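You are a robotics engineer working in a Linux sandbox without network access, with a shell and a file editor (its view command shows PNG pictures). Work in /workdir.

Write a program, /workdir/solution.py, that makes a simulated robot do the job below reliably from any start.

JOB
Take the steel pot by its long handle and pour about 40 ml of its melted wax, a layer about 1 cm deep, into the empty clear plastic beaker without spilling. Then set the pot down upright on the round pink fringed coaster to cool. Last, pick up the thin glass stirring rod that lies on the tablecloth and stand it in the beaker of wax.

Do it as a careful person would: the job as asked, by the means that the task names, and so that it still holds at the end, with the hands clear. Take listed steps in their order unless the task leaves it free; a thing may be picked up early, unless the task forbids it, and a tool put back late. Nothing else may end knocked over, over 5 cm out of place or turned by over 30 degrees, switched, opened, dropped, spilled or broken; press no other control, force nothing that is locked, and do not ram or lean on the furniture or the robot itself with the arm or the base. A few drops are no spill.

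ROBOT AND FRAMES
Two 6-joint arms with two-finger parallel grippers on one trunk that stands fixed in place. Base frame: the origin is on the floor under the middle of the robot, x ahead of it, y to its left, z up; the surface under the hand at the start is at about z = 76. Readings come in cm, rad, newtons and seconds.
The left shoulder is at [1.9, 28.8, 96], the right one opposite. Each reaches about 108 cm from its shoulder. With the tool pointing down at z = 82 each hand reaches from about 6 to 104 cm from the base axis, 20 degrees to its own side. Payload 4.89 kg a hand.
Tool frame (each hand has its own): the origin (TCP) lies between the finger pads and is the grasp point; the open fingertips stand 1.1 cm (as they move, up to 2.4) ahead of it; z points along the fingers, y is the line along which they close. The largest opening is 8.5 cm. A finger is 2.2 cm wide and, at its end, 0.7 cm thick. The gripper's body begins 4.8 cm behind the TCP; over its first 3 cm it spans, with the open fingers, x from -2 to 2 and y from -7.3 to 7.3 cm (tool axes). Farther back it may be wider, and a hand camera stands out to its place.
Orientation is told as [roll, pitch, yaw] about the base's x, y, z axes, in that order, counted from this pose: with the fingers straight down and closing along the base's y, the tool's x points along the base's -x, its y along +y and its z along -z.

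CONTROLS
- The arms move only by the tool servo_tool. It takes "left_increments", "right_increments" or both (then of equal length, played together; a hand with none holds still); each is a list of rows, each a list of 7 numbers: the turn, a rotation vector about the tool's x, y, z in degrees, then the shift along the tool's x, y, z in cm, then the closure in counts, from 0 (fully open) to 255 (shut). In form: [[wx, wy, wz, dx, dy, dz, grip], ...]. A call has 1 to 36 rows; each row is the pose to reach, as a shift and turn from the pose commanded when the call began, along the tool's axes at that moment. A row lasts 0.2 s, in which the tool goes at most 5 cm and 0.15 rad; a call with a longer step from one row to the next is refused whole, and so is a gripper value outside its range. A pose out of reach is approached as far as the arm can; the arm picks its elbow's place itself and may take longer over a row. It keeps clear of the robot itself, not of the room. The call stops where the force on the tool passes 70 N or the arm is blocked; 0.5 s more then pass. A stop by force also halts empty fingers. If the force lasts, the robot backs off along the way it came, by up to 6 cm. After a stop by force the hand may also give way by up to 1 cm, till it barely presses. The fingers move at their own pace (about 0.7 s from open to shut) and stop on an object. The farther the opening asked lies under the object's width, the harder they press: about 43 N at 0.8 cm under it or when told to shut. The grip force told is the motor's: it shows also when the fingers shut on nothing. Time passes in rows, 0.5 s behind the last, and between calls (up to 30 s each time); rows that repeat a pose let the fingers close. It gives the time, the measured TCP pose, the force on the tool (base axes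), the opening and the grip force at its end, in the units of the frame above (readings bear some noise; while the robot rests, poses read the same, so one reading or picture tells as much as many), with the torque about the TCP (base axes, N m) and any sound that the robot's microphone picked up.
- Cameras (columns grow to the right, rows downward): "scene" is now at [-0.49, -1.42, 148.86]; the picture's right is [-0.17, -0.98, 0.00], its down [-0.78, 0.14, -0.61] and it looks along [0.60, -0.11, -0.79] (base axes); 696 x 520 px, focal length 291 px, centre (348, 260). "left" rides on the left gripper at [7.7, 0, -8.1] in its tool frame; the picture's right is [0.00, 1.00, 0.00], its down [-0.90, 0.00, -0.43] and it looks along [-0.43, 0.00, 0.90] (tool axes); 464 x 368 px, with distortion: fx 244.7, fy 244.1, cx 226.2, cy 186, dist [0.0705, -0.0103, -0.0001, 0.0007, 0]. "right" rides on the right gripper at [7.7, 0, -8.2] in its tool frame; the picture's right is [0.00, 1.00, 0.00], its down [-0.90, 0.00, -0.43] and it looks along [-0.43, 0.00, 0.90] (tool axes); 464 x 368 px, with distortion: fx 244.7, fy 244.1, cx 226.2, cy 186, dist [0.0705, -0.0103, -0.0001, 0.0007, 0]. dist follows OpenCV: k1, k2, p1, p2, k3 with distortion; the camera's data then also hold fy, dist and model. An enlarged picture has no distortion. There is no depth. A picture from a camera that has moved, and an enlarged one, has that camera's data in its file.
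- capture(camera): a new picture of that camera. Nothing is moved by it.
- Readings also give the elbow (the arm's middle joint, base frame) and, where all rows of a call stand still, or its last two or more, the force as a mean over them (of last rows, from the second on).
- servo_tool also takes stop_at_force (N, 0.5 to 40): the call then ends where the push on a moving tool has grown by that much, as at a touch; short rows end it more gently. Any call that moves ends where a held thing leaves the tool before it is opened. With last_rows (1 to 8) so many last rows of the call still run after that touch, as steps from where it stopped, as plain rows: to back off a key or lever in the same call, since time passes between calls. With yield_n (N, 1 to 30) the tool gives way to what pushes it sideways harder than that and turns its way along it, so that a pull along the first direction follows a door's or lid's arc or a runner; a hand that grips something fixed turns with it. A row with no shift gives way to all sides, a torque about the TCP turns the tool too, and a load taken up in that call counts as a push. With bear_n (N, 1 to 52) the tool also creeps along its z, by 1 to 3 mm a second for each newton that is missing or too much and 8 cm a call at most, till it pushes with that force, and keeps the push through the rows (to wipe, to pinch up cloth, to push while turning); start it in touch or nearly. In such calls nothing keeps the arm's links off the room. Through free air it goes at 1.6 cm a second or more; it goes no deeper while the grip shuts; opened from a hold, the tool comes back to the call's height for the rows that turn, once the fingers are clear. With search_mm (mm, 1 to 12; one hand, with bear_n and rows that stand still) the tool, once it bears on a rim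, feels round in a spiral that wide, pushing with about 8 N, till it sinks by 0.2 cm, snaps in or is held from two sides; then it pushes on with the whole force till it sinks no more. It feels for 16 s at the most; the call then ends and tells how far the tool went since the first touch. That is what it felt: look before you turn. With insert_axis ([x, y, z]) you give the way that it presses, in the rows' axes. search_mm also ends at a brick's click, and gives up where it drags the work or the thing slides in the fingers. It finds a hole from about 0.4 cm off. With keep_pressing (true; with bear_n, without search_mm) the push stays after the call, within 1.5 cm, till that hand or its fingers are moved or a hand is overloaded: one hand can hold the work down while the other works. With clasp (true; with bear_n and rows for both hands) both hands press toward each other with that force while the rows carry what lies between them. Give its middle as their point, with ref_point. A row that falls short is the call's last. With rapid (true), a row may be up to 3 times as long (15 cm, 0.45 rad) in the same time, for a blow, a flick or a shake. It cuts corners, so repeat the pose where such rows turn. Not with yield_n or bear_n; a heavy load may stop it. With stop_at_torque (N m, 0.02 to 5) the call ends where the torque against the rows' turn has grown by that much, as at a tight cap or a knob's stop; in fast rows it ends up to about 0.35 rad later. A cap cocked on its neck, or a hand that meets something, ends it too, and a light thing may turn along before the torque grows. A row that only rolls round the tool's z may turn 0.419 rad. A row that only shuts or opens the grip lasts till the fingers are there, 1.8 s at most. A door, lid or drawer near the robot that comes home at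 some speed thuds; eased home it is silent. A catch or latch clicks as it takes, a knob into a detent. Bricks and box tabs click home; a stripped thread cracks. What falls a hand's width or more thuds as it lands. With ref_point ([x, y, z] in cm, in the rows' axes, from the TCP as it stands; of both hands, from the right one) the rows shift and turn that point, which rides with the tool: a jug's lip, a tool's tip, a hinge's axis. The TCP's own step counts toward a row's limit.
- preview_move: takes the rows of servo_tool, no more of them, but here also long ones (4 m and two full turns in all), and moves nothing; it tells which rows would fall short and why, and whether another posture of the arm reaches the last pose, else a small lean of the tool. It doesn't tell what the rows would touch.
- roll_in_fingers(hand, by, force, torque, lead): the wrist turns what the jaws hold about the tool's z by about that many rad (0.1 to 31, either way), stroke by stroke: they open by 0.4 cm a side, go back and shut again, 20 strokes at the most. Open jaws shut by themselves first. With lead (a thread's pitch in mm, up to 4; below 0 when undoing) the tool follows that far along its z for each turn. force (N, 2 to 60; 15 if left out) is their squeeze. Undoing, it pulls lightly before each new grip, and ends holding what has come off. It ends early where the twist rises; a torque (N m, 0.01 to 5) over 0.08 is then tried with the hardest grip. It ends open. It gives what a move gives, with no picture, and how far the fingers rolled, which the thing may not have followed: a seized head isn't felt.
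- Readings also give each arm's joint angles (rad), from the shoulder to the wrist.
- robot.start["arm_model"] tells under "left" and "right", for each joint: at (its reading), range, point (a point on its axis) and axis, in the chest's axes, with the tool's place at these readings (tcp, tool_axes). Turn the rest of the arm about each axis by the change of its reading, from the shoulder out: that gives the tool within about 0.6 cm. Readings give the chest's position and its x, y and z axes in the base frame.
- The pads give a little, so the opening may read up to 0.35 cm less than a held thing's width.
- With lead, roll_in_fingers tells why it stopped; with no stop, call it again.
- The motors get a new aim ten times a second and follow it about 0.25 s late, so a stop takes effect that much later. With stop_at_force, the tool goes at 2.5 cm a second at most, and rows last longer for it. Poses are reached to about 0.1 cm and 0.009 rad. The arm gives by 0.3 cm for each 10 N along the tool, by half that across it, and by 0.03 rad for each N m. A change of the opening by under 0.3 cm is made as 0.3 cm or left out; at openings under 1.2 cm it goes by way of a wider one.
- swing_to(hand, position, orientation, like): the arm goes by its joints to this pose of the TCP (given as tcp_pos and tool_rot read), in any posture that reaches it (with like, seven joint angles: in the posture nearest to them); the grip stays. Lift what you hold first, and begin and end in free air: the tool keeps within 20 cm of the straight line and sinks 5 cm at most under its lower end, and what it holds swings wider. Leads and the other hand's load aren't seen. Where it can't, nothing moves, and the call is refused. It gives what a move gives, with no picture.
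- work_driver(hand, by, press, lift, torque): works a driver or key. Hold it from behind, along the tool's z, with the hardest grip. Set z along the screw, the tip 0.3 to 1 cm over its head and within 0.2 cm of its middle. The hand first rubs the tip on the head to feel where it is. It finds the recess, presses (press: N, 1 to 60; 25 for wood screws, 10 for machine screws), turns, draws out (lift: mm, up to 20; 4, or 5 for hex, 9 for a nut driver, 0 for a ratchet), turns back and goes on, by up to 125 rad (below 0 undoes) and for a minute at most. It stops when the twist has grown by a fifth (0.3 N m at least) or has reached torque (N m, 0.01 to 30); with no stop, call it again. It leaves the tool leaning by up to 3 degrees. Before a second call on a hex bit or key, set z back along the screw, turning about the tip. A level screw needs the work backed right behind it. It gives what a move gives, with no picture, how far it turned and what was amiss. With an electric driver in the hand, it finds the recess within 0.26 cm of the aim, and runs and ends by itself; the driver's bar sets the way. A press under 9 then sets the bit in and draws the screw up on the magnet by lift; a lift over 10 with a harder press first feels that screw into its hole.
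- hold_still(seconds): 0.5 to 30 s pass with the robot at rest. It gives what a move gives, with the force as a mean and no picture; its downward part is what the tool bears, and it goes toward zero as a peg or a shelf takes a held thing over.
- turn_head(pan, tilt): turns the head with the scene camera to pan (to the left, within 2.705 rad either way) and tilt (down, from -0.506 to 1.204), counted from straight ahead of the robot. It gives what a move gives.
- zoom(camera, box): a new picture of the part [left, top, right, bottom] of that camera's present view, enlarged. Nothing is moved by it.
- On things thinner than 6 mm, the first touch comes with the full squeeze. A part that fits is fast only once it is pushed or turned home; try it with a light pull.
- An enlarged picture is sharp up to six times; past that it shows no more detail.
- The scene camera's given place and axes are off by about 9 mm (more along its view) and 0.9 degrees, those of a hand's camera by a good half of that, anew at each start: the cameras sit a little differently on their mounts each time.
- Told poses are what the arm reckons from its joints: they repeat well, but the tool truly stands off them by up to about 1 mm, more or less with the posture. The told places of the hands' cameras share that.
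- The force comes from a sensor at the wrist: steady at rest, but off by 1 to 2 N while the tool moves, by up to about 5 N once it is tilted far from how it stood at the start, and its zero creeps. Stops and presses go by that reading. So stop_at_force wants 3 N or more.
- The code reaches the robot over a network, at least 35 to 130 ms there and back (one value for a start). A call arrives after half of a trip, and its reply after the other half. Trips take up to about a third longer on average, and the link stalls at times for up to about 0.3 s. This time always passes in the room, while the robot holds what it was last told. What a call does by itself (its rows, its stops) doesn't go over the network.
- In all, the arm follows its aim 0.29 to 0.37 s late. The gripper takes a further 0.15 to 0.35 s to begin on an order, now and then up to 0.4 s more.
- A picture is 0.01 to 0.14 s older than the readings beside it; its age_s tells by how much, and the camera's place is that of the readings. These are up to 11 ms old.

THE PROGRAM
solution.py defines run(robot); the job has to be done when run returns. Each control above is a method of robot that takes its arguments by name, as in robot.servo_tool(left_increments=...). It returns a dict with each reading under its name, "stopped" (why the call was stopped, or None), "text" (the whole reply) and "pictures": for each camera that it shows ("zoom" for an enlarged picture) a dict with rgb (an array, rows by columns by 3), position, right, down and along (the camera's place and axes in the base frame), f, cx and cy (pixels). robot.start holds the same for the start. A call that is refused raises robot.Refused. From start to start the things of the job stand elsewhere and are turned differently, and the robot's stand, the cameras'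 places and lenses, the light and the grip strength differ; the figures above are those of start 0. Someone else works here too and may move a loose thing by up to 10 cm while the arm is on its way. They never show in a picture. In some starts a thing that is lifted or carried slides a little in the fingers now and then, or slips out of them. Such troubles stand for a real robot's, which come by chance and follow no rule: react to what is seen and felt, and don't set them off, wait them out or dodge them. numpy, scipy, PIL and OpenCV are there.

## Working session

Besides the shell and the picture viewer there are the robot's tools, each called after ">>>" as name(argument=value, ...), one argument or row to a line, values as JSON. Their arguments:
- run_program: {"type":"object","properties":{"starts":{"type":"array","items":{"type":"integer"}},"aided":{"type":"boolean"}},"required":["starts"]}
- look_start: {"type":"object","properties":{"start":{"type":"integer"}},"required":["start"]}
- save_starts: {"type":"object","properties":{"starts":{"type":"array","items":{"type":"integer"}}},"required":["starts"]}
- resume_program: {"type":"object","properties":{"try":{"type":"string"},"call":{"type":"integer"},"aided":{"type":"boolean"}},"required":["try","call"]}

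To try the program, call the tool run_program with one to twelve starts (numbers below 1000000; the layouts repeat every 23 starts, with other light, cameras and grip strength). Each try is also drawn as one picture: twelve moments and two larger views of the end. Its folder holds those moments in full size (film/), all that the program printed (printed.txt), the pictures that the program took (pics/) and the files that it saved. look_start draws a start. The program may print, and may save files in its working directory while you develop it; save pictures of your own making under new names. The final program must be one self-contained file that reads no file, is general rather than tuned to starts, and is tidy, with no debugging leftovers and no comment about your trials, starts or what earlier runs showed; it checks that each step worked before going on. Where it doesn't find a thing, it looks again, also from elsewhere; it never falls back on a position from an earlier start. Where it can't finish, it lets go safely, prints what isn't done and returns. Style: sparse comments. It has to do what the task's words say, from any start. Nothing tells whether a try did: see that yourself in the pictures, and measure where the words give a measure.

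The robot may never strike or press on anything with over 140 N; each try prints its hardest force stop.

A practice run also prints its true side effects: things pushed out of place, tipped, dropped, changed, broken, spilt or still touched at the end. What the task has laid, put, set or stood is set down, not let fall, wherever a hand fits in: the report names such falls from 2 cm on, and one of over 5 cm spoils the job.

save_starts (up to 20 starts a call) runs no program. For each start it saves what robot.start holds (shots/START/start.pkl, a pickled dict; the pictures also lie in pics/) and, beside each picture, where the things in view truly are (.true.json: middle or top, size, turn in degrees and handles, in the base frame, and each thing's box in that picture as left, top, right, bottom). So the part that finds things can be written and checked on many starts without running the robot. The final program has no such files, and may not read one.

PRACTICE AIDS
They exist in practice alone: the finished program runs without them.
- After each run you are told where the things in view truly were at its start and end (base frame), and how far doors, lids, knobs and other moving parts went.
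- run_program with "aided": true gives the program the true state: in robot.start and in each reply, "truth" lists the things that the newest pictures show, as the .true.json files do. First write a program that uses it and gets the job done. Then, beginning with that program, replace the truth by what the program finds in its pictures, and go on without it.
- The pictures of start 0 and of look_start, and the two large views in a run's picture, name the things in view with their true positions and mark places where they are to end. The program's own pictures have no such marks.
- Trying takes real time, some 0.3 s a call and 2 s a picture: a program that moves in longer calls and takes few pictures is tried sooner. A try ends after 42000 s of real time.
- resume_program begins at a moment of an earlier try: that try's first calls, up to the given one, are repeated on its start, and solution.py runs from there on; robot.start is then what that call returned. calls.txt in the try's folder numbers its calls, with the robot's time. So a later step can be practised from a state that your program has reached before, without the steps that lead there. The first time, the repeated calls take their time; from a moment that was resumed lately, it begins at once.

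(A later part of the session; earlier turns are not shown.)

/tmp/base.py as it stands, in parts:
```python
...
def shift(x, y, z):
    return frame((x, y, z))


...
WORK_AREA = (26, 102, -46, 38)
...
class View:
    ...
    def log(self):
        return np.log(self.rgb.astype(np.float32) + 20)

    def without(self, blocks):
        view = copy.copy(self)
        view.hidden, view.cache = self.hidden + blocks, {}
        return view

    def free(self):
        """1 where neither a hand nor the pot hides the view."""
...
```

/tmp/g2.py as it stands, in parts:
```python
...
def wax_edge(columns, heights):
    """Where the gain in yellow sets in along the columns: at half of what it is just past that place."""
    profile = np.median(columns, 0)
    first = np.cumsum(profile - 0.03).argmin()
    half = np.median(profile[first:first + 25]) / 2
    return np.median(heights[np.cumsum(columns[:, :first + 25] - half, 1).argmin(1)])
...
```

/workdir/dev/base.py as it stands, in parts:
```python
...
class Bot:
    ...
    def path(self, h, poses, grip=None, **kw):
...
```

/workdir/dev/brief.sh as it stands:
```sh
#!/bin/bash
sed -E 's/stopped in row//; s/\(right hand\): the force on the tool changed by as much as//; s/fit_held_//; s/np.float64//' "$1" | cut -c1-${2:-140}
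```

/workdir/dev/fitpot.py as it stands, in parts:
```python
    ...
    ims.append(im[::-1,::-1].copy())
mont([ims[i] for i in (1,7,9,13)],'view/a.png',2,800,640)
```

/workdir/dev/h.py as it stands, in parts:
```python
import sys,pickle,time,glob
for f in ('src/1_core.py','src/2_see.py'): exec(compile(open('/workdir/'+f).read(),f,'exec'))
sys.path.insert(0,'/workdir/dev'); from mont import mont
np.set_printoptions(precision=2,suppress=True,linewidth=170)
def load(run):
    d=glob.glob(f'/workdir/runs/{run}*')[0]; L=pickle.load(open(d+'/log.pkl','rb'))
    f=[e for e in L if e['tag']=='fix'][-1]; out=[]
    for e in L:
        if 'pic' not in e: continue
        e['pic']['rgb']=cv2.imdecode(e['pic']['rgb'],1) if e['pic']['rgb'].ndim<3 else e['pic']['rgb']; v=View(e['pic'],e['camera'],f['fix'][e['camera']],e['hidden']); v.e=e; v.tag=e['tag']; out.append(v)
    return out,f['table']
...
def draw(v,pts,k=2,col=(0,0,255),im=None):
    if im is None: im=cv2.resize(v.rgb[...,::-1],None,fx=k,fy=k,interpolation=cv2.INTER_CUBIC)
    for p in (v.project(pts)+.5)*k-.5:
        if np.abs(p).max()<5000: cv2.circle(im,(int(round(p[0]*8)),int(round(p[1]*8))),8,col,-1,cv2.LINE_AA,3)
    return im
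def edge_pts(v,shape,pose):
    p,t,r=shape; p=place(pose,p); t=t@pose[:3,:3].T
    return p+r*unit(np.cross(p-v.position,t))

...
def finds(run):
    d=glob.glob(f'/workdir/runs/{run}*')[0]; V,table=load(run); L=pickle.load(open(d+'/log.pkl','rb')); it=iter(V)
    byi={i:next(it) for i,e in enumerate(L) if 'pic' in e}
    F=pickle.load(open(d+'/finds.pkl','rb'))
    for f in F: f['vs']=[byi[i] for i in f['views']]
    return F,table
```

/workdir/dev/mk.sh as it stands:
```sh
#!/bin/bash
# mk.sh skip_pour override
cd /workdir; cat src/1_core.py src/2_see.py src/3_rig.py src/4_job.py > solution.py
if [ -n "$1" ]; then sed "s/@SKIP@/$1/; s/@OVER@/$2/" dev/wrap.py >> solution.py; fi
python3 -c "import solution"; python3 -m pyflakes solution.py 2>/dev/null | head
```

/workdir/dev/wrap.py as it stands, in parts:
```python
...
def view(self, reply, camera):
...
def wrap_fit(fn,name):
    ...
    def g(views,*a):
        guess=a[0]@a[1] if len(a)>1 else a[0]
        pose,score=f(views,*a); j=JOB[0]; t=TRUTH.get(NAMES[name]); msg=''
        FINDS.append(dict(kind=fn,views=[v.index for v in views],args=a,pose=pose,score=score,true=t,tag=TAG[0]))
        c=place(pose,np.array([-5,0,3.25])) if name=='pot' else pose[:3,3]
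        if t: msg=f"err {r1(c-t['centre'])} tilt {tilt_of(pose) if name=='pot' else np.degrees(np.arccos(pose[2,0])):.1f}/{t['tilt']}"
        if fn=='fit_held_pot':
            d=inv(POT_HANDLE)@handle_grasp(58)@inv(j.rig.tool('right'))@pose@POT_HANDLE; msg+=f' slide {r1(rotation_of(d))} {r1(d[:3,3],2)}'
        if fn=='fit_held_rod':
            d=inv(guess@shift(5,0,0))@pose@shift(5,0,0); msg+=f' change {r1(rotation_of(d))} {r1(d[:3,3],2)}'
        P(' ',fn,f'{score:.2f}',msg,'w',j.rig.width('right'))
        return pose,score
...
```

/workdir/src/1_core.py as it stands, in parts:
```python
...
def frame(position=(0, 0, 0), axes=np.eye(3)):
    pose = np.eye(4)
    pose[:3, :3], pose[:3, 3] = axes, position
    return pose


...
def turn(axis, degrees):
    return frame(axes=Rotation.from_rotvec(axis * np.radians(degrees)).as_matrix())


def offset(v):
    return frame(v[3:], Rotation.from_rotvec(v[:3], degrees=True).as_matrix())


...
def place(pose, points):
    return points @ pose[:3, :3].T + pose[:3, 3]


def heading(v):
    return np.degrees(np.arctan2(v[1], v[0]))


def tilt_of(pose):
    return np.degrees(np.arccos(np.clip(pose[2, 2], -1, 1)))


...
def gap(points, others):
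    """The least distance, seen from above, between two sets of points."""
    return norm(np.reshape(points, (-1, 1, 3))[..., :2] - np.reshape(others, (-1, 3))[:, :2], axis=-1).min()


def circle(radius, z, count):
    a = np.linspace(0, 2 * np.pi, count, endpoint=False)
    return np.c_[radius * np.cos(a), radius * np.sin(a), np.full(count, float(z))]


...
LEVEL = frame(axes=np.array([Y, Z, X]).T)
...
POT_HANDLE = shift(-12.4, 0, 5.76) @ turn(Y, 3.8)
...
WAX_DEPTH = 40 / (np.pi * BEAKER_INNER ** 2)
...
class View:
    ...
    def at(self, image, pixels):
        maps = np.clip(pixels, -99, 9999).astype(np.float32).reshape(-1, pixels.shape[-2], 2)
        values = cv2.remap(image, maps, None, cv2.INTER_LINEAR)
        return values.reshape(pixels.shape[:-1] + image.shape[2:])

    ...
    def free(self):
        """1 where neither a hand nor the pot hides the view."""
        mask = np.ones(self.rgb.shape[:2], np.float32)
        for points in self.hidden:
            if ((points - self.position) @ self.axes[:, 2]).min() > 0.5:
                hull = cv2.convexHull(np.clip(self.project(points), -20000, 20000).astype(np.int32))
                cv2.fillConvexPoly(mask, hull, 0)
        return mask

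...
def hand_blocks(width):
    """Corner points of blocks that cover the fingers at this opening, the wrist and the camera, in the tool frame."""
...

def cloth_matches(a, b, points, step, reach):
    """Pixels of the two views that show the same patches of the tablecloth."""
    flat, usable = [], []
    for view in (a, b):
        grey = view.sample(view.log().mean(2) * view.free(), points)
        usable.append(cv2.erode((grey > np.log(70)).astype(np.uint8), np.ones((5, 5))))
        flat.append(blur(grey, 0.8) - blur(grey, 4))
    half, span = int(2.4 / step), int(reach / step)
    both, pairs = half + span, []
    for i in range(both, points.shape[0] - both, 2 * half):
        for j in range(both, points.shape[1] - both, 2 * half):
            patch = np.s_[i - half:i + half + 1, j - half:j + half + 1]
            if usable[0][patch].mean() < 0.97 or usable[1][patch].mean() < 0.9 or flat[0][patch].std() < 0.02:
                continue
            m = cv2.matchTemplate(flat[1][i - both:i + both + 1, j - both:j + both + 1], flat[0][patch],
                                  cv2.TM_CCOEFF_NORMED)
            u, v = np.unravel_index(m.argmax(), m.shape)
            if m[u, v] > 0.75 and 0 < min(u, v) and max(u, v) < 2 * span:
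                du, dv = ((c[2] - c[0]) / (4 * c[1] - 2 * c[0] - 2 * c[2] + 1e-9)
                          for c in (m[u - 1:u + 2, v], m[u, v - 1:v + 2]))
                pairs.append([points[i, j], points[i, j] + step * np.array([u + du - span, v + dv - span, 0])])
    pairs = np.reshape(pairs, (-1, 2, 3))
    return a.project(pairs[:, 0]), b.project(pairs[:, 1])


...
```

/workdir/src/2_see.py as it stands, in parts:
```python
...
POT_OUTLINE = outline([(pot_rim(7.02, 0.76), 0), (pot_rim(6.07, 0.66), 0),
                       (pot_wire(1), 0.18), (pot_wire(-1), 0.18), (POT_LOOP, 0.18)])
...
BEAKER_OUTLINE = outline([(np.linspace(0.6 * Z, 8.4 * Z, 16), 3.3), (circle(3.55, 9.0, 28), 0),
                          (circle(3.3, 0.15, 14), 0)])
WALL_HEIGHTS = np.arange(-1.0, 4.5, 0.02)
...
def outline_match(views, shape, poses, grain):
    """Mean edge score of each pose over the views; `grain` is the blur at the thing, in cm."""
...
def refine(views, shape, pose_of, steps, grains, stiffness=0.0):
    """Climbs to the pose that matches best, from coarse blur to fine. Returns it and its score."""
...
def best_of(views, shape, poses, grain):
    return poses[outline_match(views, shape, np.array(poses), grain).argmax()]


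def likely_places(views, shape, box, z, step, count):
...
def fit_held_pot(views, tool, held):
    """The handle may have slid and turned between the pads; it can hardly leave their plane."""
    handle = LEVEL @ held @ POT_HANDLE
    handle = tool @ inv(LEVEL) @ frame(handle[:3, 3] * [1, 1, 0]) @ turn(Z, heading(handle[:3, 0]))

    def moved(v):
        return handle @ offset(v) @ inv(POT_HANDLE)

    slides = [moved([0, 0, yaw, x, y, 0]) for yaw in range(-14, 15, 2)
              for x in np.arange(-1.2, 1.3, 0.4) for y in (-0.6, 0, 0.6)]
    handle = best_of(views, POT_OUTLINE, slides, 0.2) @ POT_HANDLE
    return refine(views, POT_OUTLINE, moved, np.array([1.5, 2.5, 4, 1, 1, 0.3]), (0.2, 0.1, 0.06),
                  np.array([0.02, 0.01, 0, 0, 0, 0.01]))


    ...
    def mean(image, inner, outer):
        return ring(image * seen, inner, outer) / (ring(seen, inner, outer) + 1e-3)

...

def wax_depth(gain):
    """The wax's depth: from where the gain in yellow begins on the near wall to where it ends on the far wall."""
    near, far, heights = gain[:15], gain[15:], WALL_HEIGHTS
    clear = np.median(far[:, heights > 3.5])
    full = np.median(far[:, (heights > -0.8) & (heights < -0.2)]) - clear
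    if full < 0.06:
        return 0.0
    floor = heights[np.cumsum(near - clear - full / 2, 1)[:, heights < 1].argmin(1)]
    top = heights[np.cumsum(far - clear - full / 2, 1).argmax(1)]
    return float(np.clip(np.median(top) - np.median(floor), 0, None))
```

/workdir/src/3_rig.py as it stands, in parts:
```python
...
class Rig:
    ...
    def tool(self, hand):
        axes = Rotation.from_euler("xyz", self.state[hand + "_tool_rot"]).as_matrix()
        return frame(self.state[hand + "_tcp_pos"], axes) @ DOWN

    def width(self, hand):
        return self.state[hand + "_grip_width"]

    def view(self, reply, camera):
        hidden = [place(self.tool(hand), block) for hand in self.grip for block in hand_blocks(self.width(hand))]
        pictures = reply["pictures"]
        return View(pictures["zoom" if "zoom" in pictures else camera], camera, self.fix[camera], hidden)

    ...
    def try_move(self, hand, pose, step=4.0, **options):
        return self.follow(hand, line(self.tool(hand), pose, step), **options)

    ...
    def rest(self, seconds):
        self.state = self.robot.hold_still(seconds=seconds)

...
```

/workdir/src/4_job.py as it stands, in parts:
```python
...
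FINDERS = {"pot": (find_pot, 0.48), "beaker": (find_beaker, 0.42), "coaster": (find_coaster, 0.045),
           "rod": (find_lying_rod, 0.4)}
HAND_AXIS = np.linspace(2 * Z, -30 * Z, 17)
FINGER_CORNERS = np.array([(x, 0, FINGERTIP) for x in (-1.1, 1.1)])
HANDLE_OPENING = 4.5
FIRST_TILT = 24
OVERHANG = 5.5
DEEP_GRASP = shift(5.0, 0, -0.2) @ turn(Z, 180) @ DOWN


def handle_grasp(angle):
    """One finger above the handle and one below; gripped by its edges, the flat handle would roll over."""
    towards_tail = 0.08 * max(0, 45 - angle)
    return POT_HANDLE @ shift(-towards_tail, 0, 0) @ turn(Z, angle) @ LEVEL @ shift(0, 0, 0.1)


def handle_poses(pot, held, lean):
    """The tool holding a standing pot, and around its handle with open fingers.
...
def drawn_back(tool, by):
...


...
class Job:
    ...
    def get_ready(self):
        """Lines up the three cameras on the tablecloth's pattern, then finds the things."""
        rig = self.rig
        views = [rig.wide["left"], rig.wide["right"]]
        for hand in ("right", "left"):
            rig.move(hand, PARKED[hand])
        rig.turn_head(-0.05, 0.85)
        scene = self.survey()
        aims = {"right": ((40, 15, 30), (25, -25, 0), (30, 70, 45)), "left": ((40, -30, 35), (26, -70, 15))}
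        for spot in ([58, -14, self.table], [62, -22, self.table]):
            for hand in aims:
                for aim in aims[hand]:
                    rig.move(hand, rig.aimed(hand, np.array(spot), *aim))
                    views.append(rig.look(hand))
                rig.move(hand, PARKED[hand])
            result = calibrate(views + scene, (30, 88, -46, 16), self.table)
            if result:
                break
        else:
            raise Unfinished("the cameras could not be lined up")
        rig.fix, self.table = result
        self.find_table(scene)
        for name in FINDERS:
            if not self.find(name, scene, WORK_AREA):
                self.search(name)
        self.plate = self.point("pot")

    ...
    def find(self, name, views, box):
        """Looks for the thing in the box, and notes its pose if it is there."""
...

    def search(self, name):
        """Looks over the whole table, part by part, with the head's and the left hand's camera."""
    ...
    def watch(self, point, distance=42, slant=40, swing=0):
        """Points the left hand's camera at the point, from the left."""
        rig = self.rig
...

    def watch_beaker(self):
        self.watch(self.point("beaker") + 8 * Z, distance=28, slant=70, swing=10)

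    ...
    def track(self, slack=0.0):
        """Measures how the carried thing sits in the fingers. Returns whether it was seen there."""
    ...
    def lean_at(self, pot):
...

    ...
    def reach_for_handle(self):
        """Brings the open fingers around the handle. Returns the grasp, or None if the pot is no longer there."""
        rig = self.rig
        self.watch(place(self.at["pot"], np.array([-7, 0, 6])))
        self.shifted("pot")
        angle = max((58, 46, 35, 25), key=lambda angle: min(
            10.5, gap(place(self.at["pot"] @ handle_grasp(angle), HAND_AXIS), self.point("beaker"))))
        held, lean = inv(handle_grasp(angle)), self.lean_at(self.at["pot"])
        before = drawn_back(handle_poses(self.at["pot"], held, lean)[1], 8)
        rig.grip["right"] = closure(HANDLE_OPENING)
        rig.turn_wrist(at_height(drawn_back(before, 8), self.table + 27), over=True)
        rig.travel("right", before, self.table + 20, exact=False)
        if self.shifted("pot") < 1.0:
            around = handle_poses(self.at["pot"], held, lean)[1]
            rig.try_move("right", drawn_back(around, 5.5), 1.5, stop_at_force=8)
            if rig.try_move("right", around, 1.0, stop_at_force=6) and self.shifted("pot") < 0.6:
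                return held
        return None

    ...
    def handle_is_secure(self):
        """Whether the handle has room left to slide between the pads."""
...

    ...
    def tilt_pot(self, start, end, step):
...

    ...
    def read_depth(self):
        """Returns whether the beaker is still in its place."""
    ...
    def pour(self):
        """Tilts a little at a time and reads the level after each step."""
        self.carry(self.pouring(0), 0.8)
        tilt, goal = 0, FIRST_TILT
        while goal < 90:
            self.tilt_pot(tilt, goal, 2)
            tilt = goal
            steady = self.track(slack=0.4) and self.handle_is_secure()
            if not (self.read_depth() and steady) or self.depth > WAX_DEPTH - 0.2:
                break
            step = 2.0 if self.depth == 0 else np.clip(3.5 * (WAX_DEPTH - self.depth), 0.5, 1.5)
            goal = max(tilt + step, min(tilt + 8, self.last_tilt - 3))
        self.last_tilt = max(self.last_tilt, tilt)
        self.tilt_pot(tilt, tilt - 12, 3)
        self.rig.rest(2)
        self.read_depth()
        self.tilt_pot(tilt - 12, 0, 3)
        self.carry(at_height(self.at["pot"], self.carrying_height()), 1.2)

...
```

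```bash
cd /workdir && dev/brief.sh runs/024_start3/dev.txt 150 | sed -n 1,32p; echo ...; dev/brief.sh runs/024_start3/dev.txt 170 | awk '/take_rod/{f=1} f{print}' | head -60
```

```text
[0] get_ready
[33] cal ({'left': [0.13, 0.17, -0.22, -0.13, -0.14, -0.67], 'right': [-0.02, -0.65, -0.06, 0.41, 0.25, 0.78], 'scene': [-0.27, -0.2, -0.25, 0.69, 0.4
[52] edge [32.55, -27.13, 76.0] 1.0 0.8600000143051147
[52]  find pot 0.819 err [0.3, 0.2, -0.1] 0.3 
[52]  find beaker 0.567 err [-26.1, 17.8, -1.2] 0.0 BAD 
[52]  find coaster 0.096 err [-0.0, 0.0, -0.0] 0.0 
[52]   fit rod 0.52 [0.1, 0.0, -0.0] 0.5
[52]  find rod 0.524 err [0.1, 0.0, -0.0] 0.5 5.3s
[52] pour_wax
[52] take_pot
[67]  find pot 0.795 err [0.1, 0.1, 0.0] -0.1 
[75]  find pot 0.797 err [0.1, 0.1, 0.0] 0.1 
[81]  find pot 0.793 err [0.1, 0.1, 0.1] 0.1 
[87]   grip 255 w 0.44 gf 36.3 tcp [71.28, 24.96, 89.02] F [0.0, 2.7, 1.6]
[88]   pot 0.81 err [0.1, 0.0, 0.1] tilt 1.0/1 slide [0.4, -0.7, -0.4] [0.01, -0.01, 0.06] w 0.44
[90] bring_pot_to_beaker
[101]   pot 0.85 err [0.1, 0.0, 0.0] tilt 0.2/0 slide [0.4, -0.6, 0.8] [0.1, -0.41, 0.03] w 0.4
[101]  find beaker 0.359 err [-33.4, 18.4, -1.2] 0.0 BAD 
[101] make_room
[105]  find beaker 0.364 err [-33.5, 18.6, -1.0] 0.0 BAD 
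[105] search
[108]  find beaker 0.512 err [0.1, 0.0, -0.2] 0.0 
[112]  find beaker 0.231 err [6.0, -27.8, 0.1] 0.0 (under pot) 
[116]  find beaker 0.305 err [-34.2, 16.1, -1.1] 0.0 (under pot) 
[120]  find beaker 0.316 err [-50.5, -52.1, 0.1] 0.0 (under pot) 
[120] bring_pot_to_beaker -> False
[120] pour_wax -> False
[120] pour_wax
[120] bring_pot_to_beaker
[132]   pot 0.81 err [-0.0, 0.0, -0.0] tilt 0.6/0 slide [0.8, -0.5, 0.6] [0.08, -0.39, 0.02] w 0.4
[132]  find beaker 0.645 err [0.1, 0.1, 0.1] 0.0 
[137]  find beaker 0.586 err [0.1, -0.2, -0.0] 0.0 
...
[229] take_rod
[233]   fit rod 0.55 [0.1, 0.1, -0.0] 0.1
[233] draw_rod_to_edge
[235]   fit rod 0.52 [0.2, 0.1, -0.0] -0.0
[237]   fit rod 0.59 [0.2, 0.0, -0.0] -0.1
[243]   ! right  11  miss [0.06, 0.04, 0.74] 0.3 at [43.27, -12.93, 78.44] F [0.1, -0.4, 1.0]
[244]   grip 255 w 0.0 gf 32.6 tcp [43.27, -12.93, 78.44] F [0.1, -0.5, 0.5]
[244] let_go_of_rod
[246]   grip 177 w 2.6 gf 0.1 tcp [43.27, -12.94, 78.44] F [0.1, -0.6, 0.6]
[251]   MOVED glass stirring rod [43.0, -13.0, 76.2] -> [43.4, -19.2, 76.2] -90.0 -90.0 90 at take_rod tcp [ 49. -13.  96.]
[251]   fit rod 0.07 [2.3, 6.2, -0.0] 4.8
[251]   fit rod 0.76 [0.1, 0.0, -0.0] -0.3
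[251]  find rod 0.755 err [0.1, 0.0, -0.0] -0.3 
[254]   fit rod 0.75 [0.1, 0.0, -0.0] -0.3
[254] draw_rod_to_edge
[256]   fit rod 0.75 [0.2, 0.0, -0.0] -0.6
[258]   fit rod 0.77 [0.2, 0.0, -0.0] -0.5
[264]   ! right  11  miss [-0.02, 0.02, 0.74] 0.2 at [43.58, -19.16, 78.44] F [-0.2, 0.2, 0.9]
[266]   grip 255 w 0.44 gf 36.7 tcp [43.58, -19.16, 78.45] F [-0.1, -0.4, 1.1]
[270]   ! right  10 (right hand): the held thing left the tool; the commanded miss [0.44, -0.07, -0.07] 0.2 at [35.34, -19.38, 79.88] F [0.0, -0.2, 0.1]
[270] let_go_of_rod
[271]   grip 177 w 2.6 gf 0.1 tcp [35.33, -19.38, 79.88] F [0.1, -0.6, 0.1]
[273]  find beaker 0.516 err [-0.0, 0.0, 0.0] 0.0 
[273] take_rod
[277]   fit rod 0.78 [-0.2, 0.0, -0.0] 0.1
[277] draw_rod_to_edge
[280]   fit rod 0.70 [-0.0, 0.1, -0.0] -0.1
[282]   fit rod 0.73 [0.1, 0.0, -0.0] -0.2
[287]   ! right  10  miss [-0.02, 0.0, 0.72] 0.2 at [38.54, -19.26, 78.42] F [-0.5, 0.0, 0.1]
[289]   grip 255 w 0.44 gf 36.2 tcp [38.53, -19.26, 78.44] F [-0.4, -0.3, 0.9]
[296] let_go_of_rod
[297]   grip 177 w 2.6 gf 0.0 tcp [34.89, -19.31, 78.52] F [0.3, -0.6, 0.3]
[302]   fit rod 0.82 [0.1, 0.0, -0.0] 0.2
[302] grip_rod_end
[304]   fit rod 0.81 [0.1, 0.0, -0.0] 0.1
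[312]   grip 255 w 0.4 gf 36.2 tcp [30.07, -19.35, 76.09] F [-0.3, -0.5, 0.3]
[316] bring_rod_to_beaker
[328]   rod 0.69 err [-0.0, -0.1, -0.1] tilt 21.9/22 change [0.0, -0.3, -0.0] [-0.0, 0.02, 0.05] w 0.4
[328]  find beaker 0.590 err [-0.0, 0.0, 0.0] 0.0 
[330] bring_rod_to_beaker -> True
[330] lower_rod
[333]   rod 0.58 err [0.0, -0.0, -0.1] tilt 22.0/22 change [-0.0, 0.2, 0.0] [-0.0, -0.01, -0.08] w 0.4
[342] let_go_of_rod
[343]   grip 177 w 2.6 gf 0.1 tcp [79.78, 6.99, 89.48] F [0.4, 2.5, 2.0]
[345] stand_back
[353] rod_in_beaker
[353]  find beaker 0.493 err [0.0, 0.0, 0.0] 0.0 
[353]   find_standing_rod 0.56 err [0.0, 0.0, 0.1] tilt 35.1/34 w 2.6
[353] rod_in_beaker -> True
[353] pot_on_coaster
[358]  find pot 0.851 err [0.1, 0.1, 0.0] 0.2 
[358]  find coaster 0.015 err [9.4, 1.2, -0.0] 0.0 (under pot) 
[358] pot_on_coaster -> True
[358] finish
[364] stand_back
[364] wall 2572 cpu 52 {'melting pot': ([38.4, 16.5, 79.6], -102.0, 0), 'plastic beaker': ([76.8, 4.5, 81.6], -132.0, 0), 'fringed coaster': ([42.8, 15.2, 76.2], -174.0, 
```

```bash
cd /workdir && dev/brief.sh runs/024_start19/dev.txt 170 | awk '/take_rod/{f=1} f{print}' | head -60; cat runs/024_start19/printed.txt; cat runs/024_start3/printed.txt
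```

```text
[198] take_rod
[202]   fit rod 0.61 [-0.1, 0.0, -0.0] -0.0
[202] draw_rod_to_edge
[204]   fit rod 0.56 [0.0, -0.0, -0.0] -0.1
[206]   fit rod 0.53 [0.0, -0.0, -0.0] 0.4
[212]   ! right  10  miss [0.01, -0.02, 0.71] 0.2 at [41.07, -23.07, 78.65] F [0.1, -0.4, 1.1]
[213]   grip 255 w 0.47 gf 34.3 tcp [41.07, -23.07, 78.67] F [-1.0, -0.3, 1.6]
[216]   ! right  7 (right hand): the held thing left the tool; the commanded  miss [0.02, 0.04, 0.05] 0.4 at [40.99, -28.62, 80.22] F [-0.4, -0.4, 0.7]
[216] let_go_of_rod
[218]   grip 177 w 2.6 gf 0.0 tcp [41.0, -28.62, 80.22] F [-0.9, -0.3, 0.8]
[220]  find beaker 0.562 err [-0.1, -0.1, -0.0] 0.0 
[220] take_rod
[224]   fit rod 0.07 [6.2, -1.7, -0.0] 0.6
[224]   fit rod 0.78 [-0.1, -0.0, -0.0] 0.5
[224]  find rod 0.780 err [-0.1, -0.0, -0.0] 0.5 
[224] draw_rod_to_edge
[228]   fit rod 0.71 [-0.0, -0.0, -0.0] 0.3
[230]   fit rod 0.72 [-0.0, -0.1, -0.0] 0.2
[236]   ! right  10  miss [0.05, -0.02, 0.7] 0.3 at [47.84, -26.89, 78.4] F [-0.2, 0.5, 0.7]
[237]   grip 255 w 0.44 gf 34.4 tcp [47.84, -26.89, 78.42] F [-0.3, 0.2, 1.3]
[245] let_go_of_rod
[246]   grip 177 w 2.6 gf 0.0 tcp [39.97, -28.64, 78.47] F [0.2, 0.2, 0.2]
[251]   fit rod 0.78 [0.0, -0.0, -0.0] -0.2
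[251] grip_rod_end
[253]   fit rod 0.82 [0.0, -0.0, -0.0] 0.0
[262]   grip 255 w 0.39 gf 33.5 tcp [34.91, -28.67, 76.01] F [-0.2, 0.4, 0.4]
[266] bring_rod_to_beaker
[278]   rod 0.74 err [-0.1, 0.0, 0.0] tilt 17.2/18 change [-0.0, -4.5, -0.0] [-0.02, 0.08, -0.01] w 0.39
[278]  find beaker 0.573 err [-0.1, -0.0, -0.0] 0.0 
[281] bring_rod_to_beaker -> True
[281] lower_rod
[284]   rod 0.53 err [-0.1, 0.0, -0.0] tilt 22.6/23 change [0.0, 0.4, -0.0] [-0.0, 0.02, -0.07] w 0.39
[293] let_go_of_rod
[294]   grip 177 w 2.6 gf 0.0 tcp [84.73, -3.02, 89.39] F [-0.8, -1.2, 0.6]
[296] stand_back
[304] rod_in_beaker
[304]  find beaker 0.501 err [-0.1, -0.1, -0.1] 0.0 
[304]   find_standing_rod 0.52 err [-0.1, 0.0, 0.0] tilt 35.4/34 w 2.6
[304] rod_in_beaker -> True
[304] pot_on_coaster
[309]  find pot 0.843 err [-0.1, 0.1, 0.1] -0.3 
[309]  find coaster 0.015 err [-9.4, 2.5, -0.0] 0.0 (under pot) 
[309] pot_on_coaster -> True
[309] finish
[314] stand_back
[314] wall 2776 cpu 44 {'melting pot': ([43.8, -8.5, 79.6], -112.0, 0), 'plastic beaker': ([81.8, -5.5, 81.6], -132.0, 0), 'fringed coaster': ([48.0, -11.3, 76.2], -75.0,
Trouble: the rod slipped out of the fingers.
depth 1.26 tilt 49.3
[52]  find beaker 0.567 err [-26.1, 17.8, -1.2] 0.0 BAD 
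[101]  find beaker 0.359 err [-33.4, 18.4, -1.2] 0.0 BAD 
[105]  find beaker 0.364 err [-33.5, 18.6, -1.0] 0.0 BAD 
[251]   MOVED glass stirring rod [43.0, -13.0, 76.2] -> [43.4, -19.2, 76.2] -90.0 -90.0 90 at take_rod tcp [ 49. -13.  96.]
Trouble: the rod slipped out of the fingers.
depth 1.04 tilt 52.1
```

```bash
cd /workdir && cat > /tmp/v2.py <<'EOF'
import sys; sys.path.insert(0,'/workdir/dev')
from h import *
F,table=finds('024_start3')
f=[f for f in F if f['kind']=='beaker'][0]
print(f['pose'][:3,3],f['true'][:3,3])
ims=[]
vs=[]
for v,h in zip(f['vs'],f['hidden']):
    v=v.without(h); vs.append(v)
    print(outline_match([v],BEAKER_OUTLINE,np.array([f['pose'],f['true']]),0.05))
    im=draw(v,edge_pts(v,BEAKER_OUTLINE,f['pose']),k=1); im=draw(v,edge_pts(v,BEAKER_OUTLINE,f['true']),k=1,col=(0,255,0),im=im)
    ims.append((im*(0.6+0.4*v.free()[...,None])).astype(np.uint8))
cv2.imwrite('view/a.png',np.hstack([ims[1],ims[3]]))
EOF
python3 /tmp/v2.py
```

```text
[50.67 22.33 75.91] [76.8  4.5 77.1]
[0. 0.]
[0.15 0.  ]
[0.   0.49]
[0.28 0.48]
```

View /workdir/view/a.png

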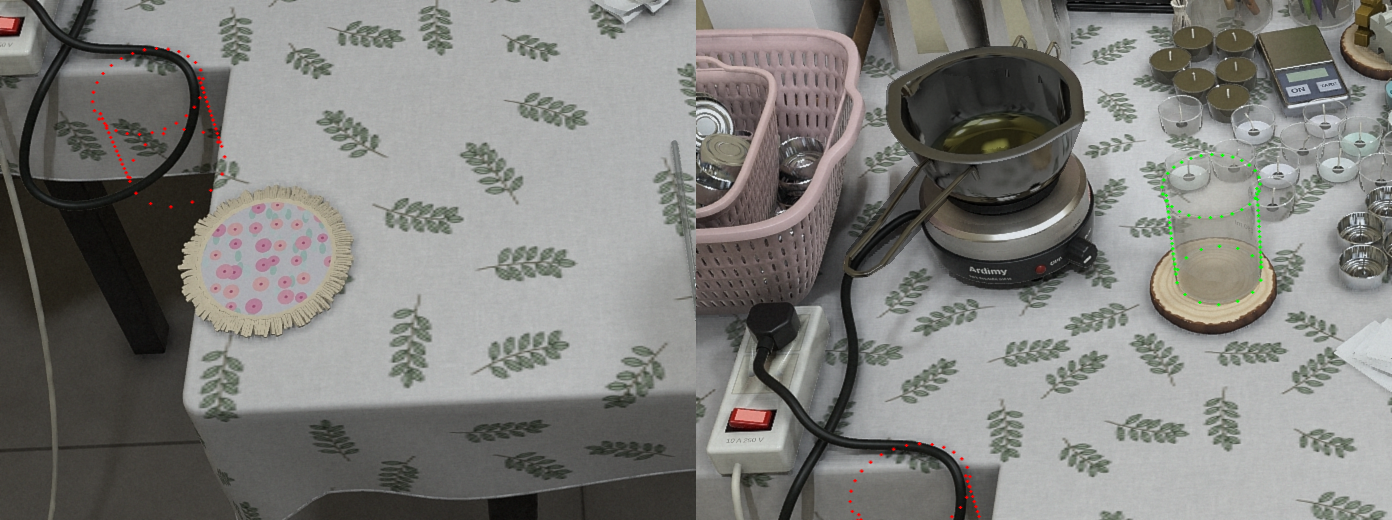

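```bash
cd /workdir && cat > /tmp/v3.py <<'EOF'
import sys; sys.path.insert(0,'/workdir/dev')
from h import *
import os
def fb(views, box, table):
    fits = [refine(views, BEAKER_OUTLINE, lambda v: shift(*v) @ spot, np.array([1, 1, 0.5]), (0.1, 0.05), np.array([0, 0, 0.05]))
            for height in (SLICE_HEIGHT, 0) for spot in likely_places(views, BEAKER_OUTLINE, box, table + height, 0.35, 4)]
    return fits
for d in sorted(glob.glob('runs/02[124]_*'))+sorted(glob.glob('runs/017_*')):
    run=os.path.basename(d)
    try: F,table=finds(run)
    except Exception as e: print(run,e); continue
    f=[f for f in F if f['kind']=='beaker'][0]
    vs=[v.without(h) for v,h in zip(f['vs'],f['hidden'])]
    fits=fb(vs,WORK_AREA,table)
    ok=[(round(s,2),(p-f['true'])[:3,3].round(1).tolist()) for p,s in fits if norm((p-f['true'])[:3,3])<3]
    bad=[(round(s,2),p[:3,3].round(0).tolist()) for p,s in fits if norm((p-f['true'])[:3,3])>=3]
    print(run,round(f['score'],2),max(ok,default=None),max(bad,default=None),flush=True)
EOF
timeout 550 python3 /tmp/v3.py
```

```text
021_start10 0.54 (np.float64(0.54), [1.5, -0.1, -1.1]) (np.float64(0.39), [73.0, 22.0, 77.0])
021_start13 0.58 (np.float64(0.58), [1.4, -0.3, -0.9]) (np.float64(0.42), [55.0, 28.0, 76.0])
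021_start14 0.51 (np.float64(0.51), [1.5, -0.1, -1.2]) (np.float64(0.35), [66.0, 37.0, 77.0])
021_start4 0.54 (np.float64(0.54), [1.5, -0.1, -1.0]) (np.float64(0.37), [78.0, 20.0, 76.0])
021_start7 0.54 (np.float64(0.54), [1.6, -0.2, -1.1]) (np.float64(0.4), [60.0, 29.0, 76.0])
021_start9 0.55 (np.float64(0.55), [1.4, 0.0, -1.2]) (np.float64(0.4), [54.0, 23.0, 77.0])
022_start10 0.54 (np.float64(0.54), [1.4, -0.1, -1.0]) (np.float64(0.37), [53.0, 32.0, 76.0])
022_start13 0.59 (np.float64(0.59), [1.3, -0.3, -0.9]) (np.float64(0.41), [51.0, 32.0, 76.0])
022_start14 0.48 (np.float64(0.48), [1.1, -0.1, -1.2]) (np.float64(0.52), [52.0, 35.0, 77.0])
022_start15 0.56 (np.float64(0.56), [-0.1, 0.0, 0.0]) (np.float64(0.46), [28.0, -8.0, 76.0])
022_start4 0.55 (np.float64(0.55), [1.4, -0.1, -1.0]) (np.float64(0.48), [39.0, 13.0, 77.0])
022_start9 0.55 (np.float64(0.55), [0.2, -0.1, 0.0]) (np.float64(0.44), [39.0, 13.0, 76.0])
024_start11 0.62 (np.float64(0.62), [1.4, -0.2, -1.0]) (np.float64(0.41), [39.0, 22.0, 76.0])
024_start12 0.57 None (np.float64(0.55), [48.0, 30.0, 77.0])
024_start16 0.56 (np.float64(0.56), [0.1, -0.2, 0.1]) (np.float64(0.42), [48.0, 30.0, 77.0])
024_start17 0.58 (np.float64(0.58), [1.7, 0.0, -1.1]) (np.float64(0.44), [46.0, 28.0, 76.0])
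024_start19 0.49 (np.float64(0.49), [1.1, -0.2, -1.1]) (np.float64(0.46), [40.0, 12.0, 76.0])
024_start3 0.57 (np.float64(0.5), [1.2, 0.2, -1.1]) (np.float64(0.48), [63.0, 38.0, 76.0])
024_start5 0.54 (np.float64(0.54), [1.6, -0.1, -1.1]) (np.float64(0.46), [26.0, -10.0, 76.0])
024_start6 0.56 None (np.float64(0.55), [58.0, 37.0, 76.0])
017_start10 0.56 (np.float64(0.56), [1.5, -0.0, -1.0]) (np.float64(0.4), [82.0, 25.0, 76.0])
017_start11 0.62 (np.float64(0.62), [1.4, -0.2, -1.0]) (np.float64(0.4), [39.0, 22.0, 76.0])
017_start12 0.54 None (np.float64(0.54), [48.0, 30.0, 77.0])
017_start4 0.54 (np.float64(0.54), [1.5, -0.1, -1.0]) (np.float64(0.48), [39.0, 13.0, 77.0])
017_start6 0.56 None (np.float64(0.56), [27.0, -10.0, 77.0])
017_start7 0.54 (np.float64(0.54), [1.6, -0.1, -1.1]) (np.float64(0.43), [26.0, -9.0, 76.0])
017_start8 0.55 (np.float64(0.55), [0.2, -0.1, -0.1]) (np.float64(0.42), [26.0, -6.0, 76.0])
017_start9 0.54 (np.float64(0.54), [1.4, -0.0, -1.2]) (np.float64(0.44), [39.0, 13.0, 76.0])
```

```bash
cd /workdir && cp -r src src_old3 && python3 - <<'EOF'
import re
def sub(path, old, new):
    s=open(path).read(); assert s.count(old)==1,(path,old,s.count(old)); open(path,'w').write(s.replace(old,new))
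see='src/2_see.py'; core='src/1_core.py'; rig='src/3_rig.py'; job='src/4_job.py'
s=open(see).read(); i=s.index('def wax_depth(gain)')
s=s[:i]+'''def wax_edge(columns, heights):
    """The height at which the gain in yellow comes to half of what it is just beyond."""
    profile = np.median(columns, 0)
    onset = np.cumsum(profile - 0.03).argmin()
    half = np.median(profile[onset:onset + 25]) / 2
    return np.median(heights[np.cumsum(columns[:, :onset + 25] - half, 1).argmin(1)])


def wax_depth(gain):
    """From where the wax begins on the near wall to where it ends on the far wall, less the meniscus."""
    heights, meniscus = WALL_HEIGHTS, 0.06
    near, far = np.split(gain - np.median(gain[15:, heights > 3.5]), [15])
    if np.median(far[:, (heights > -0.8) & (heights < -0.2)]) < 0.04:
        return 0.0
    return max(wax_edge(far[:, ::-1], heights[::-1]) - wax_edge(near[:, heights < 1.2], heights) - meniscus, 0.0)

'''
open(see,'w').write(s)
sub(core,'''def cloth_matches(a, b''','''def arm_blocks(model, chest, angles, tool):
    """Corner points of blocks that cover the forearm and the wrist's joints."""
    pose, joints = chest, []
    for point, axis, angle in zip(np.array(model["point"]), np.array(model["axis"]), np.subtract(angles, model["at"])):
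        joints.append(place(pose, point))
        pose = pose @ frame(point) @ turn(axis, np.degrees(angle)) @ frame(-point)
    joints = joints[3:6] + [place(tool, -24 * Z)]
    ball = np.r_[circle(5.8, 0, 10), circle(4.2, 4.2, 8), circle(4.2, -4.2, 8), [5.8 * Z, -5.8 * Z]]
    return [np.r_[start + ball, end + ball] for start, end in zip(joints, joints[1:])]


def cloth_matches(a, b''')
sub(core,'"""1 where neither a hand nor the pot hides the view."""','"""1 where neither an arm nor the pot hides the view."""')
sub(rig,'''        hidden = [place(self.tool(hand), block) for hand in self.grip for block in hand_blocks(self.width(hand))]
        pictures = reply["pictures"]
''','''        start, hidden, pictures = self.robot.start, [], reply["pictures"]
        chest = frame(start["chest position"], np.transpose(start["chest axes"]))
        for hand in self.grip:
            hidden += [place(self.tool(hand), block) for block in hand_blocks(self.width(hand))]
            hidden += arm_blocks(start["arm_model"][hand], chest, self.state[hand + "_joint angles"], self.tool(hand))
''')
sub(job,'''        for name in FINDERS:
            if not self.find(name, scene, WORK_AREA):
                self.search(name)
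''','''        for name in ("pot", "coaster", "rod"):
            if not self.find(name, scene, WORK_AREA):
                self.search(name)
        self.search("beaker")
''')
sub(job,'''def handle_grasp(angle):
    """One finger above the handle and one below; gripped by its edges, the flat handle would roll over."""
    towards_tail = 0.08 * max(0, 45 - angle)
    return POT_HANDLE @ shift(-towards_tail, 0, 0) @ turn(Z, angle) @ LEVEL @ shift(0, 0, 0.1)


''','')
sub(job,'''HANDLE_OPENING = 4.5
''','''HANDLE_OPENING = 4.5
# One finger above the flat handle and one below. Its tail lies by the palm, which backs it when the pot is tilted.
HANDLE_GRASPS = [POT_HANDLE @ shift(along, across, 0) @ turn(Z, angle) @ LEVEL
                 for along, across, angle in ((-0.3, 0.65, 41), (-1.5, 0.1, 25))]
''')
sub(job,'''        angle = max((58, 46, 35, 25), key=lambda angle: min(
            10.5, gap(place(self.at["pot"] @ handle_grasp(angle), HAND_AXIS), self.point("beaker"))))
        held, lean = inv(handle_grasp(angle)), self.lean_at(self.at["pot"])
        before = drawn_back(handle_poses(self.at["pot"], held, lean)[1], 8)
''','''        grasp = max(HANDLE_GRASPS, key=lambda grasp: min(
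            8.5, gap(place(self.at["pot"] @ grasp, HAND_AXIS), self.point("beaker"))))
        held, lean = inv(grasp), self.lean_at(self.at["pot"])
        before = drawn_back(handle_poses(self.at["pot"], held, lean)[1], 9.5)
''')
sub(job,"rig.try_move(\"right\", drawn_back(around, 5.5), 1.5, stop_at_force=8)","rig.try_move(\"right\", drawn_back(around, 6.5), 1.5, stop_at_force=8)")
sub(job,'''            self.tilt_pot(tilt, goal, 2)
            tilt = goal
            steady = self.track(slack=0.4) and self.handle_is_secure()
            if not (self.read_depth() and steady) or self.depth > WAX_DEPTH - 0.2:
                break
            step = 2.0 if self.depth == 0 else np.clip(3.5 * (WAX_DEPTH - self.depth), 0.5, 1.5)
''','''            self.tilt_pot(tilt, goal, 2)
            steady = self.track(slack=0.4) and self.handle_is_secure()
            tilt = tilt_of(self.at["pot"])
            if self.depth > 0.25:
                self.rig.rest(1.5)
            if not (self.read_depth() and steady) or self.depth > WAX_DEPTH - 0.13:
                break
            step = 2.0 if self.depth == 0 else np.clip(3.5 * (WAX_DEPTH - self.depth), 0.6, 1.5)
''')
sub('dev/wrap.py','handle_grasp(58)','HANDLE_GRASPS[0]')
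EOF
cat > /tmp/v4.py <<'EOF'
import sys; sys.path.insert(0,'/workdir/dev')
from h import *
def fit(views, tool, held, stiff):
    handle = LEVEL @ held @ POT_HANDLE
    handle = tool @ inv(LEVEL) @ frame(handle[:3, 3] * [1, 1, 0]) @ turn(Z, heading(handle[:3, 0]))
    def moved(v):
        return handle @ offset(v) @ inv(POT_HANDLE)
    slides = [moved([0, 0, yaw, x, y, 0]) for yaw in range(-14, 15, 2) for x in np.arange(-1.2, 1.3, 0.4) for y in (-0.6, 0, 0.6)]
    handle = best_of(views, POT_OUTLINE, slides, 0.2) @ POT_HANDLE
    return refine(views, POT_OUTLINE, moved, np.array([1.5, 2.5, 4, 1, 1, 0.3]), (0.2, 0.1, 0.06), np.array(stiff))
for run in ('024_start5','024_start16','024_start12','024_start3','024_start6'):
    F,table=finds(run)
    fs=[f for f in F if f['kind']=='fit_held_pot' and f['tag']=='pour' and f['true']['tilt']>=34][:11]
    for stiff in ([0.02, 0.01, 0, 0, 0, 0.01],[0.004, 0.004, 0, 0, 0, 0.01],[0.001, 0.001, 0, 0, 0, 0.01]):
        E=[]
        for f in fs:
            p,s=fit(f['vs'][1:],*f['args'],stiff)
            E.append(np.r_[place(p,np.array([-5,0,3.25]))-f['true']['centre'],tilt_of(p)-f['true']['tilt'],s])
        E=np.array(E); print(run,stiff[0],'mean',E.mean(0),'sd',E.std(0),'max',np.abs(E).max(0)[:4],flush=True)
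EOF
python3 /tmp/v4.py
```

```text
024_start5 0.02 mean [ 0.05 -0.1   0.09  2.21  0.56] sd [0.11 0.11 0.15 1.15 0.03] max [0.17 0.2  0.28 4.64]
024_start5 0.004 mean [ 0.01 -0.01  0.07  0.99  0.61] sd [0.1  0.12 0.13 0.78 0.02] max [0.15 0.25 0.22 2.19]
024_start5 0.001 mean [-0.03  0.06  0.04  0.55  0.63] sd [0.08 0.1  0.13 0.53 0.01] max [0.18 0.2  0.22 1.3 ]
024_start16 0.02 mean [-0.06 -0.19  0.19  1.03  0.6 ] sd [0.09 0.17 0.12 0.44 0.02] max [0.18 0.41 0.35 1.55]
024_start16 0.004 mean [-0.09 -0.19  0.17  0.56  0.6 ] sd [0.11 0.21 0.13 0.53 0.02] max [0.26 0.56 0.41 1.2 ]
024_start16 0.001 mean [-0.1  -0.17  0.18  0.6   0.6 ] sd [0.1  0.19 0.13 0.53 0.02] max [0.25 0.54 0.42 1.47]
024_start12 0.02 mean [ 0.51 -0.28  0.02  0.6   0.51] sd [0.32 0.32 0.15 0.48 0.04] max [1.15 0.88 0.25 1.35]
024_start12 0.004 mean [ 0.42 -0.22 -0.01  0.52  0.52] sd [0.35 0.31 0.17 0.73 0.04] max [1.11 0.76 0.28 1.61]
024_start12 0.001 mean [ 0.42 -0.23 -0.    0.69  0.53] sd [0.36 0.34 0.17 0.65 0.05] max [1.14 0.86 0.31 1.56]
024_start3 0.02 mean [ 0.16 -0.   -0.    0.82  0.59] sd [0.21 0.19 0.1  0.35 0.03] max [0.77 0.39 0.22 1.31]
024_start3 0.004 mean [ 0.19 -0.05  0.    0.84  0.59] sd [0.22 0.18 0.1  0.45 0.03] max [0.82 0.46 0.22 1.44]
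024_start3 0.001 mean [ 0.15 -0.06  0.02  0.79  0.59] sd [0.19 0.34 0.15 0.61 0.03] max [0.74 1.01 0.32 1.77]
024_start6 0.02 mean [ 0.12 -0.21  0.12  1.92  0.54] sd [0.07 0.21 0.15 0.46 0.03] max [0.23 0.56 0.36 2.78]
024_start6 0.004 mean [ 0.12 -0.17  0.11  1.33  0.55] sd [0.06 0.18 0.15 0.52 0.02] max [0.27 0.46 0.36 2.34]
024_start6 0.001 mean [ 0.21 -0.19  0.09  1.05  0.55] sd [0.21 0.24 0.15 0.62 0.03] max [0.68 0.66 0.29 2.39]
```

```bash
cd /workdir && python3 - <<'EOF'
def sub(path, old, new):
    s=open(path).read(); assert s.count(old)==1,(path,old,s.count(old)); open(path,'w').write(s.replace(old,new))
sub('src/2_see.py','np.array([0.02, 0.01, 0, 0, 0, 0.01]))','np.array([0.004, 0.004, 0, 0, 0, 0.01]))')
sub('src/4_job.py','self.watch(self.point("beaker") + 8 * Z, distance=28, slant=70, swing=10)','self.watch(self.point("beaker") + 13 * Z, distance=27, slant=80, swing=10)')
EOF
cat > /tmp/v5.py <<'EOF'
import sys; sys.path.insert(0,'/workdir/dev')
from h import *
for run in sys.argv[1:]:
    L=pickle.load(open(glob.glob(f'runs/{run}')[0]+'/log.pkl','rb')); last=None
    for e in L:
        t=e.get('truth',{}).get('plastic beaker')
        if t and (t['centre'],t['yaw'])!=last: last=(t['centre'],t['yaw']); print(run,e['t'],e['tag'],last)
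EOF
python3 /tmp/v5.py 024_start12 024_start16; dev/mk.sh 0 0
```

```text
024_start12 0.0 start ([86.8, 4.5, 81.6], -132.0)
024_start12 101.6 bring_pot_to_beaker ([86.9, 4.3, 81.6], -134.0)
024_start16 0.0 start ([76.8, -0.5, 81.6], -132.0)
024_start16 128.3 pour ([76.8, -0.3, 81.6], -132.0)
024_start16 128.3 pour ([76.8, -0.4, 81.6], -132.0)
024_start16 132.7 pour ([76.8, -0.3, 81.6], -132.0)
```

>>> run_program(
  starts=[5,16],
  aided=true,
)

```text
start 5: the program ran to its end; ended at 323 s after 259 calls; force stops 0; side effects: none; picture: runs/025_start5/film.png
truly, at the start (base frame, cm): melting pot middle [83.2, 17.4, 86.4], turned -109.0 degrees; plastic beaker middle [81.8, -0.5, 81.6], turned -132.0 degrees; fringed coaster middle [53.6, -10.4, 76.2], turned -6.0 degrees; glass stirring rod middle [48.0, -18.0, 76.2], turned -90.0 degrees; wax beaker top [81.8, -0.5, 77.5], turned -132.0 degrees; power strip switch middle [66.9, 31.2, 79.0], turned to 12.0 degrees (shut -12.0, open 12.0); empty tealight tin middle [82.5, 35.6, 86.8], turned -93.0 degrees; empty tealight tin middle [79.9, 42.8, 87.0], turned -107.0 degrees; empty tealight tin middle [80.0, 39.6, 85.5], turned -90.0 degrees; empty tealight tin middle [81.3, 35.2, 84.7], turned -74.0 degrees; hot plate plug middle [75.0, 31.3, 79.0], turned -90.0 degrees; empty tealight tin middle [80.3, 37.2, 84.0], turned -91.0 degrees; paper tissue middle [72.4, -15.2, 76.5], its own corners [[73.8, -10.4, 76.2], [73.4, -10.4, 76.2], [73.4, -10.4, 76.3], [73.8, -10.5, 76.4]], 28% lying open; paper tissue middle [73.1, -16.4, 76.7], its own corners [[73.5, -11.4, 76.6], [73.1, -11.4, 76.6], [73.1, -11.4, 76.7], [73.5, -11.5, 76.7]], 29% lying open; empty tealight tin middle [85.1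, 34.5, 87.2], turned -80.0 degrees; power strip middle [71.3, 31.3, 77.4], turned -90.0 degrees
truly, at the end (base frame, cm): melting pot middle [49.1, -9.0, 79.6], turned -102.0 degrees; plastic beaker middle [81.8, -0.5, 81.6], turned -132.0 degrees; fringed coaster middle [53.6, -10.4, 76.2], turned -6.0 degrees; glass stirring rod middle [83.0, 0.7, 84.2], turned 146.0 degrees; wax beaker top [81.8, -0.5, 77.5], turned -132.0 degrees; power strip switch middle [66.9, 31.2, 79.0], turned to 12.0 degrees (shut -12.0, open 12.0); empty tealight tin middle [79.9, 42.8, 87.0], turned -107.0 degrees; empty tealight tin middle [80.0, 39.6, 85.5], turned -90.0 degrees
truly, parts that move: power strip switch turns from -12 (shut) to 12 (open) degrees: 12 at the start, 12 to 12 on the way, 12 at the end; heat dial turns from 0 (shut) to 180 (open) degrees: 0 at the start, 0 to 0 on the way, 0 at the end
Trouble: the rod slipped out of the fingers.
depth 1.14 tilt 52.2

start 16: the program ran to its end; ended at 298 s after 223 calls; force stops 0; side effects: none; picture: runs/025_start16/film.png
truly, at the start (base frame, cm): melting pot middle [78.2, 17.4, 86.4], turned -109.0 degrees; plastic beaker middle [76.8, -0.5, 81.6], turned -132.0 degrees; fringed coaster middle [50.1, -6.5, 76.2], turned -4.0 degrees; glass stirring rod middle [43.0, -18.0, 76.2], turned -90.0 degrees; wax beaker top [76.8, -0.5, 77.5], turned -132.0 degrees; empty tealight tin middle [77.5, 35.6, 86.8], turned -93.0 degrees; empty tealight tin middle [74.9, 42.8, 87.0], turned -107.0 degrees; empty tealight tin middle [80.1, 34.5, 87.2], turned -80.0 degrees; empty tealight tin middle [75.0, 39.6, 85.5], turned -90.0 degrees; empty tealight tin middle [76.3, 35.2, 84.7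], turned -74.0 degrees; empty tealight tin middle [75.3, 37.2, 84.0], turned -91.0 degrees; power strip switch middle [61.9, 31.2, 79.0], turned to 12.0 degrees (shut -12.0, open 12.0); empty tealight tin middle [82.9, 36.5, 87.8], turned -76.0 degrees; empty tealight tin middle [78.6, 40.2, 86.0], turned 172.0 degrees; hot plate plug middle [70.0, 31.3, 79.0], turned -90.0 degrees; empty tealight tin middle [76.8, 43.3, 85.7], turned -103.0 degrees
truly, at the end (base frame, cm): melting pot middle [45.6, -4.5, 79.6], turned -103.0 degrees; plastic beaker middle [76.8, -0.5, 81.6], turned -132.0 degrees; fringed coaster middle [50.1, -6.5, 76.2], turned -4.0 degrees; glass stirring rod middle [78.1, 0.5, 84.2], turned 145.0 degrees; wax beaker top [76.8, -0.5, 77.5], turned -132.0 degrees; empty tealight tin middle [74.9, 42.8, 87.0], turned -107.0 degrees; power strip switch middle [61.9, 31.2, 79.0], turned to 12.0 degrees (shut -12.0, open 12.0); empty tealight tin middle [75.0, 39.6, 85.5], turned -90.0 degrees; empty tealight tin middle [77.5, 35.6, 86.8], turned -93.0 degrees; empty tealight tin middle [78.6, 40.2, 86.0], turned 172.0 degrees; hot plate plug middle [70.0, 31.3, 79.0], turned -90.0 degrees; empty tealight tin middle [80.1, 34.5, 87.2], turned -80.0 degrees; power strip middle [66.3, 31.3, 77.4], turned -90.0 degrees; empty tealight tin middle [82.1, 41.7, 87.3], turned -89.0 degrees; empty tealight tin middle [80.9, 43.1, 85.9], turned -103.0 degrees; empty tealight tin middle [82.9, 36.5, 87.8], turned -76.0 degrees
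truly, parts that move: power strip switch turns from -12 (shut) to 12 (open) degrees: 12 at the start, 12 to 12 on the way, 12 at the end; heat dial turns from 0 (shut) to 180 (open) degrees: 0 at the start, 0 to 0 on the way, 0 at the end
depth 1.1 tilt 47.2
```

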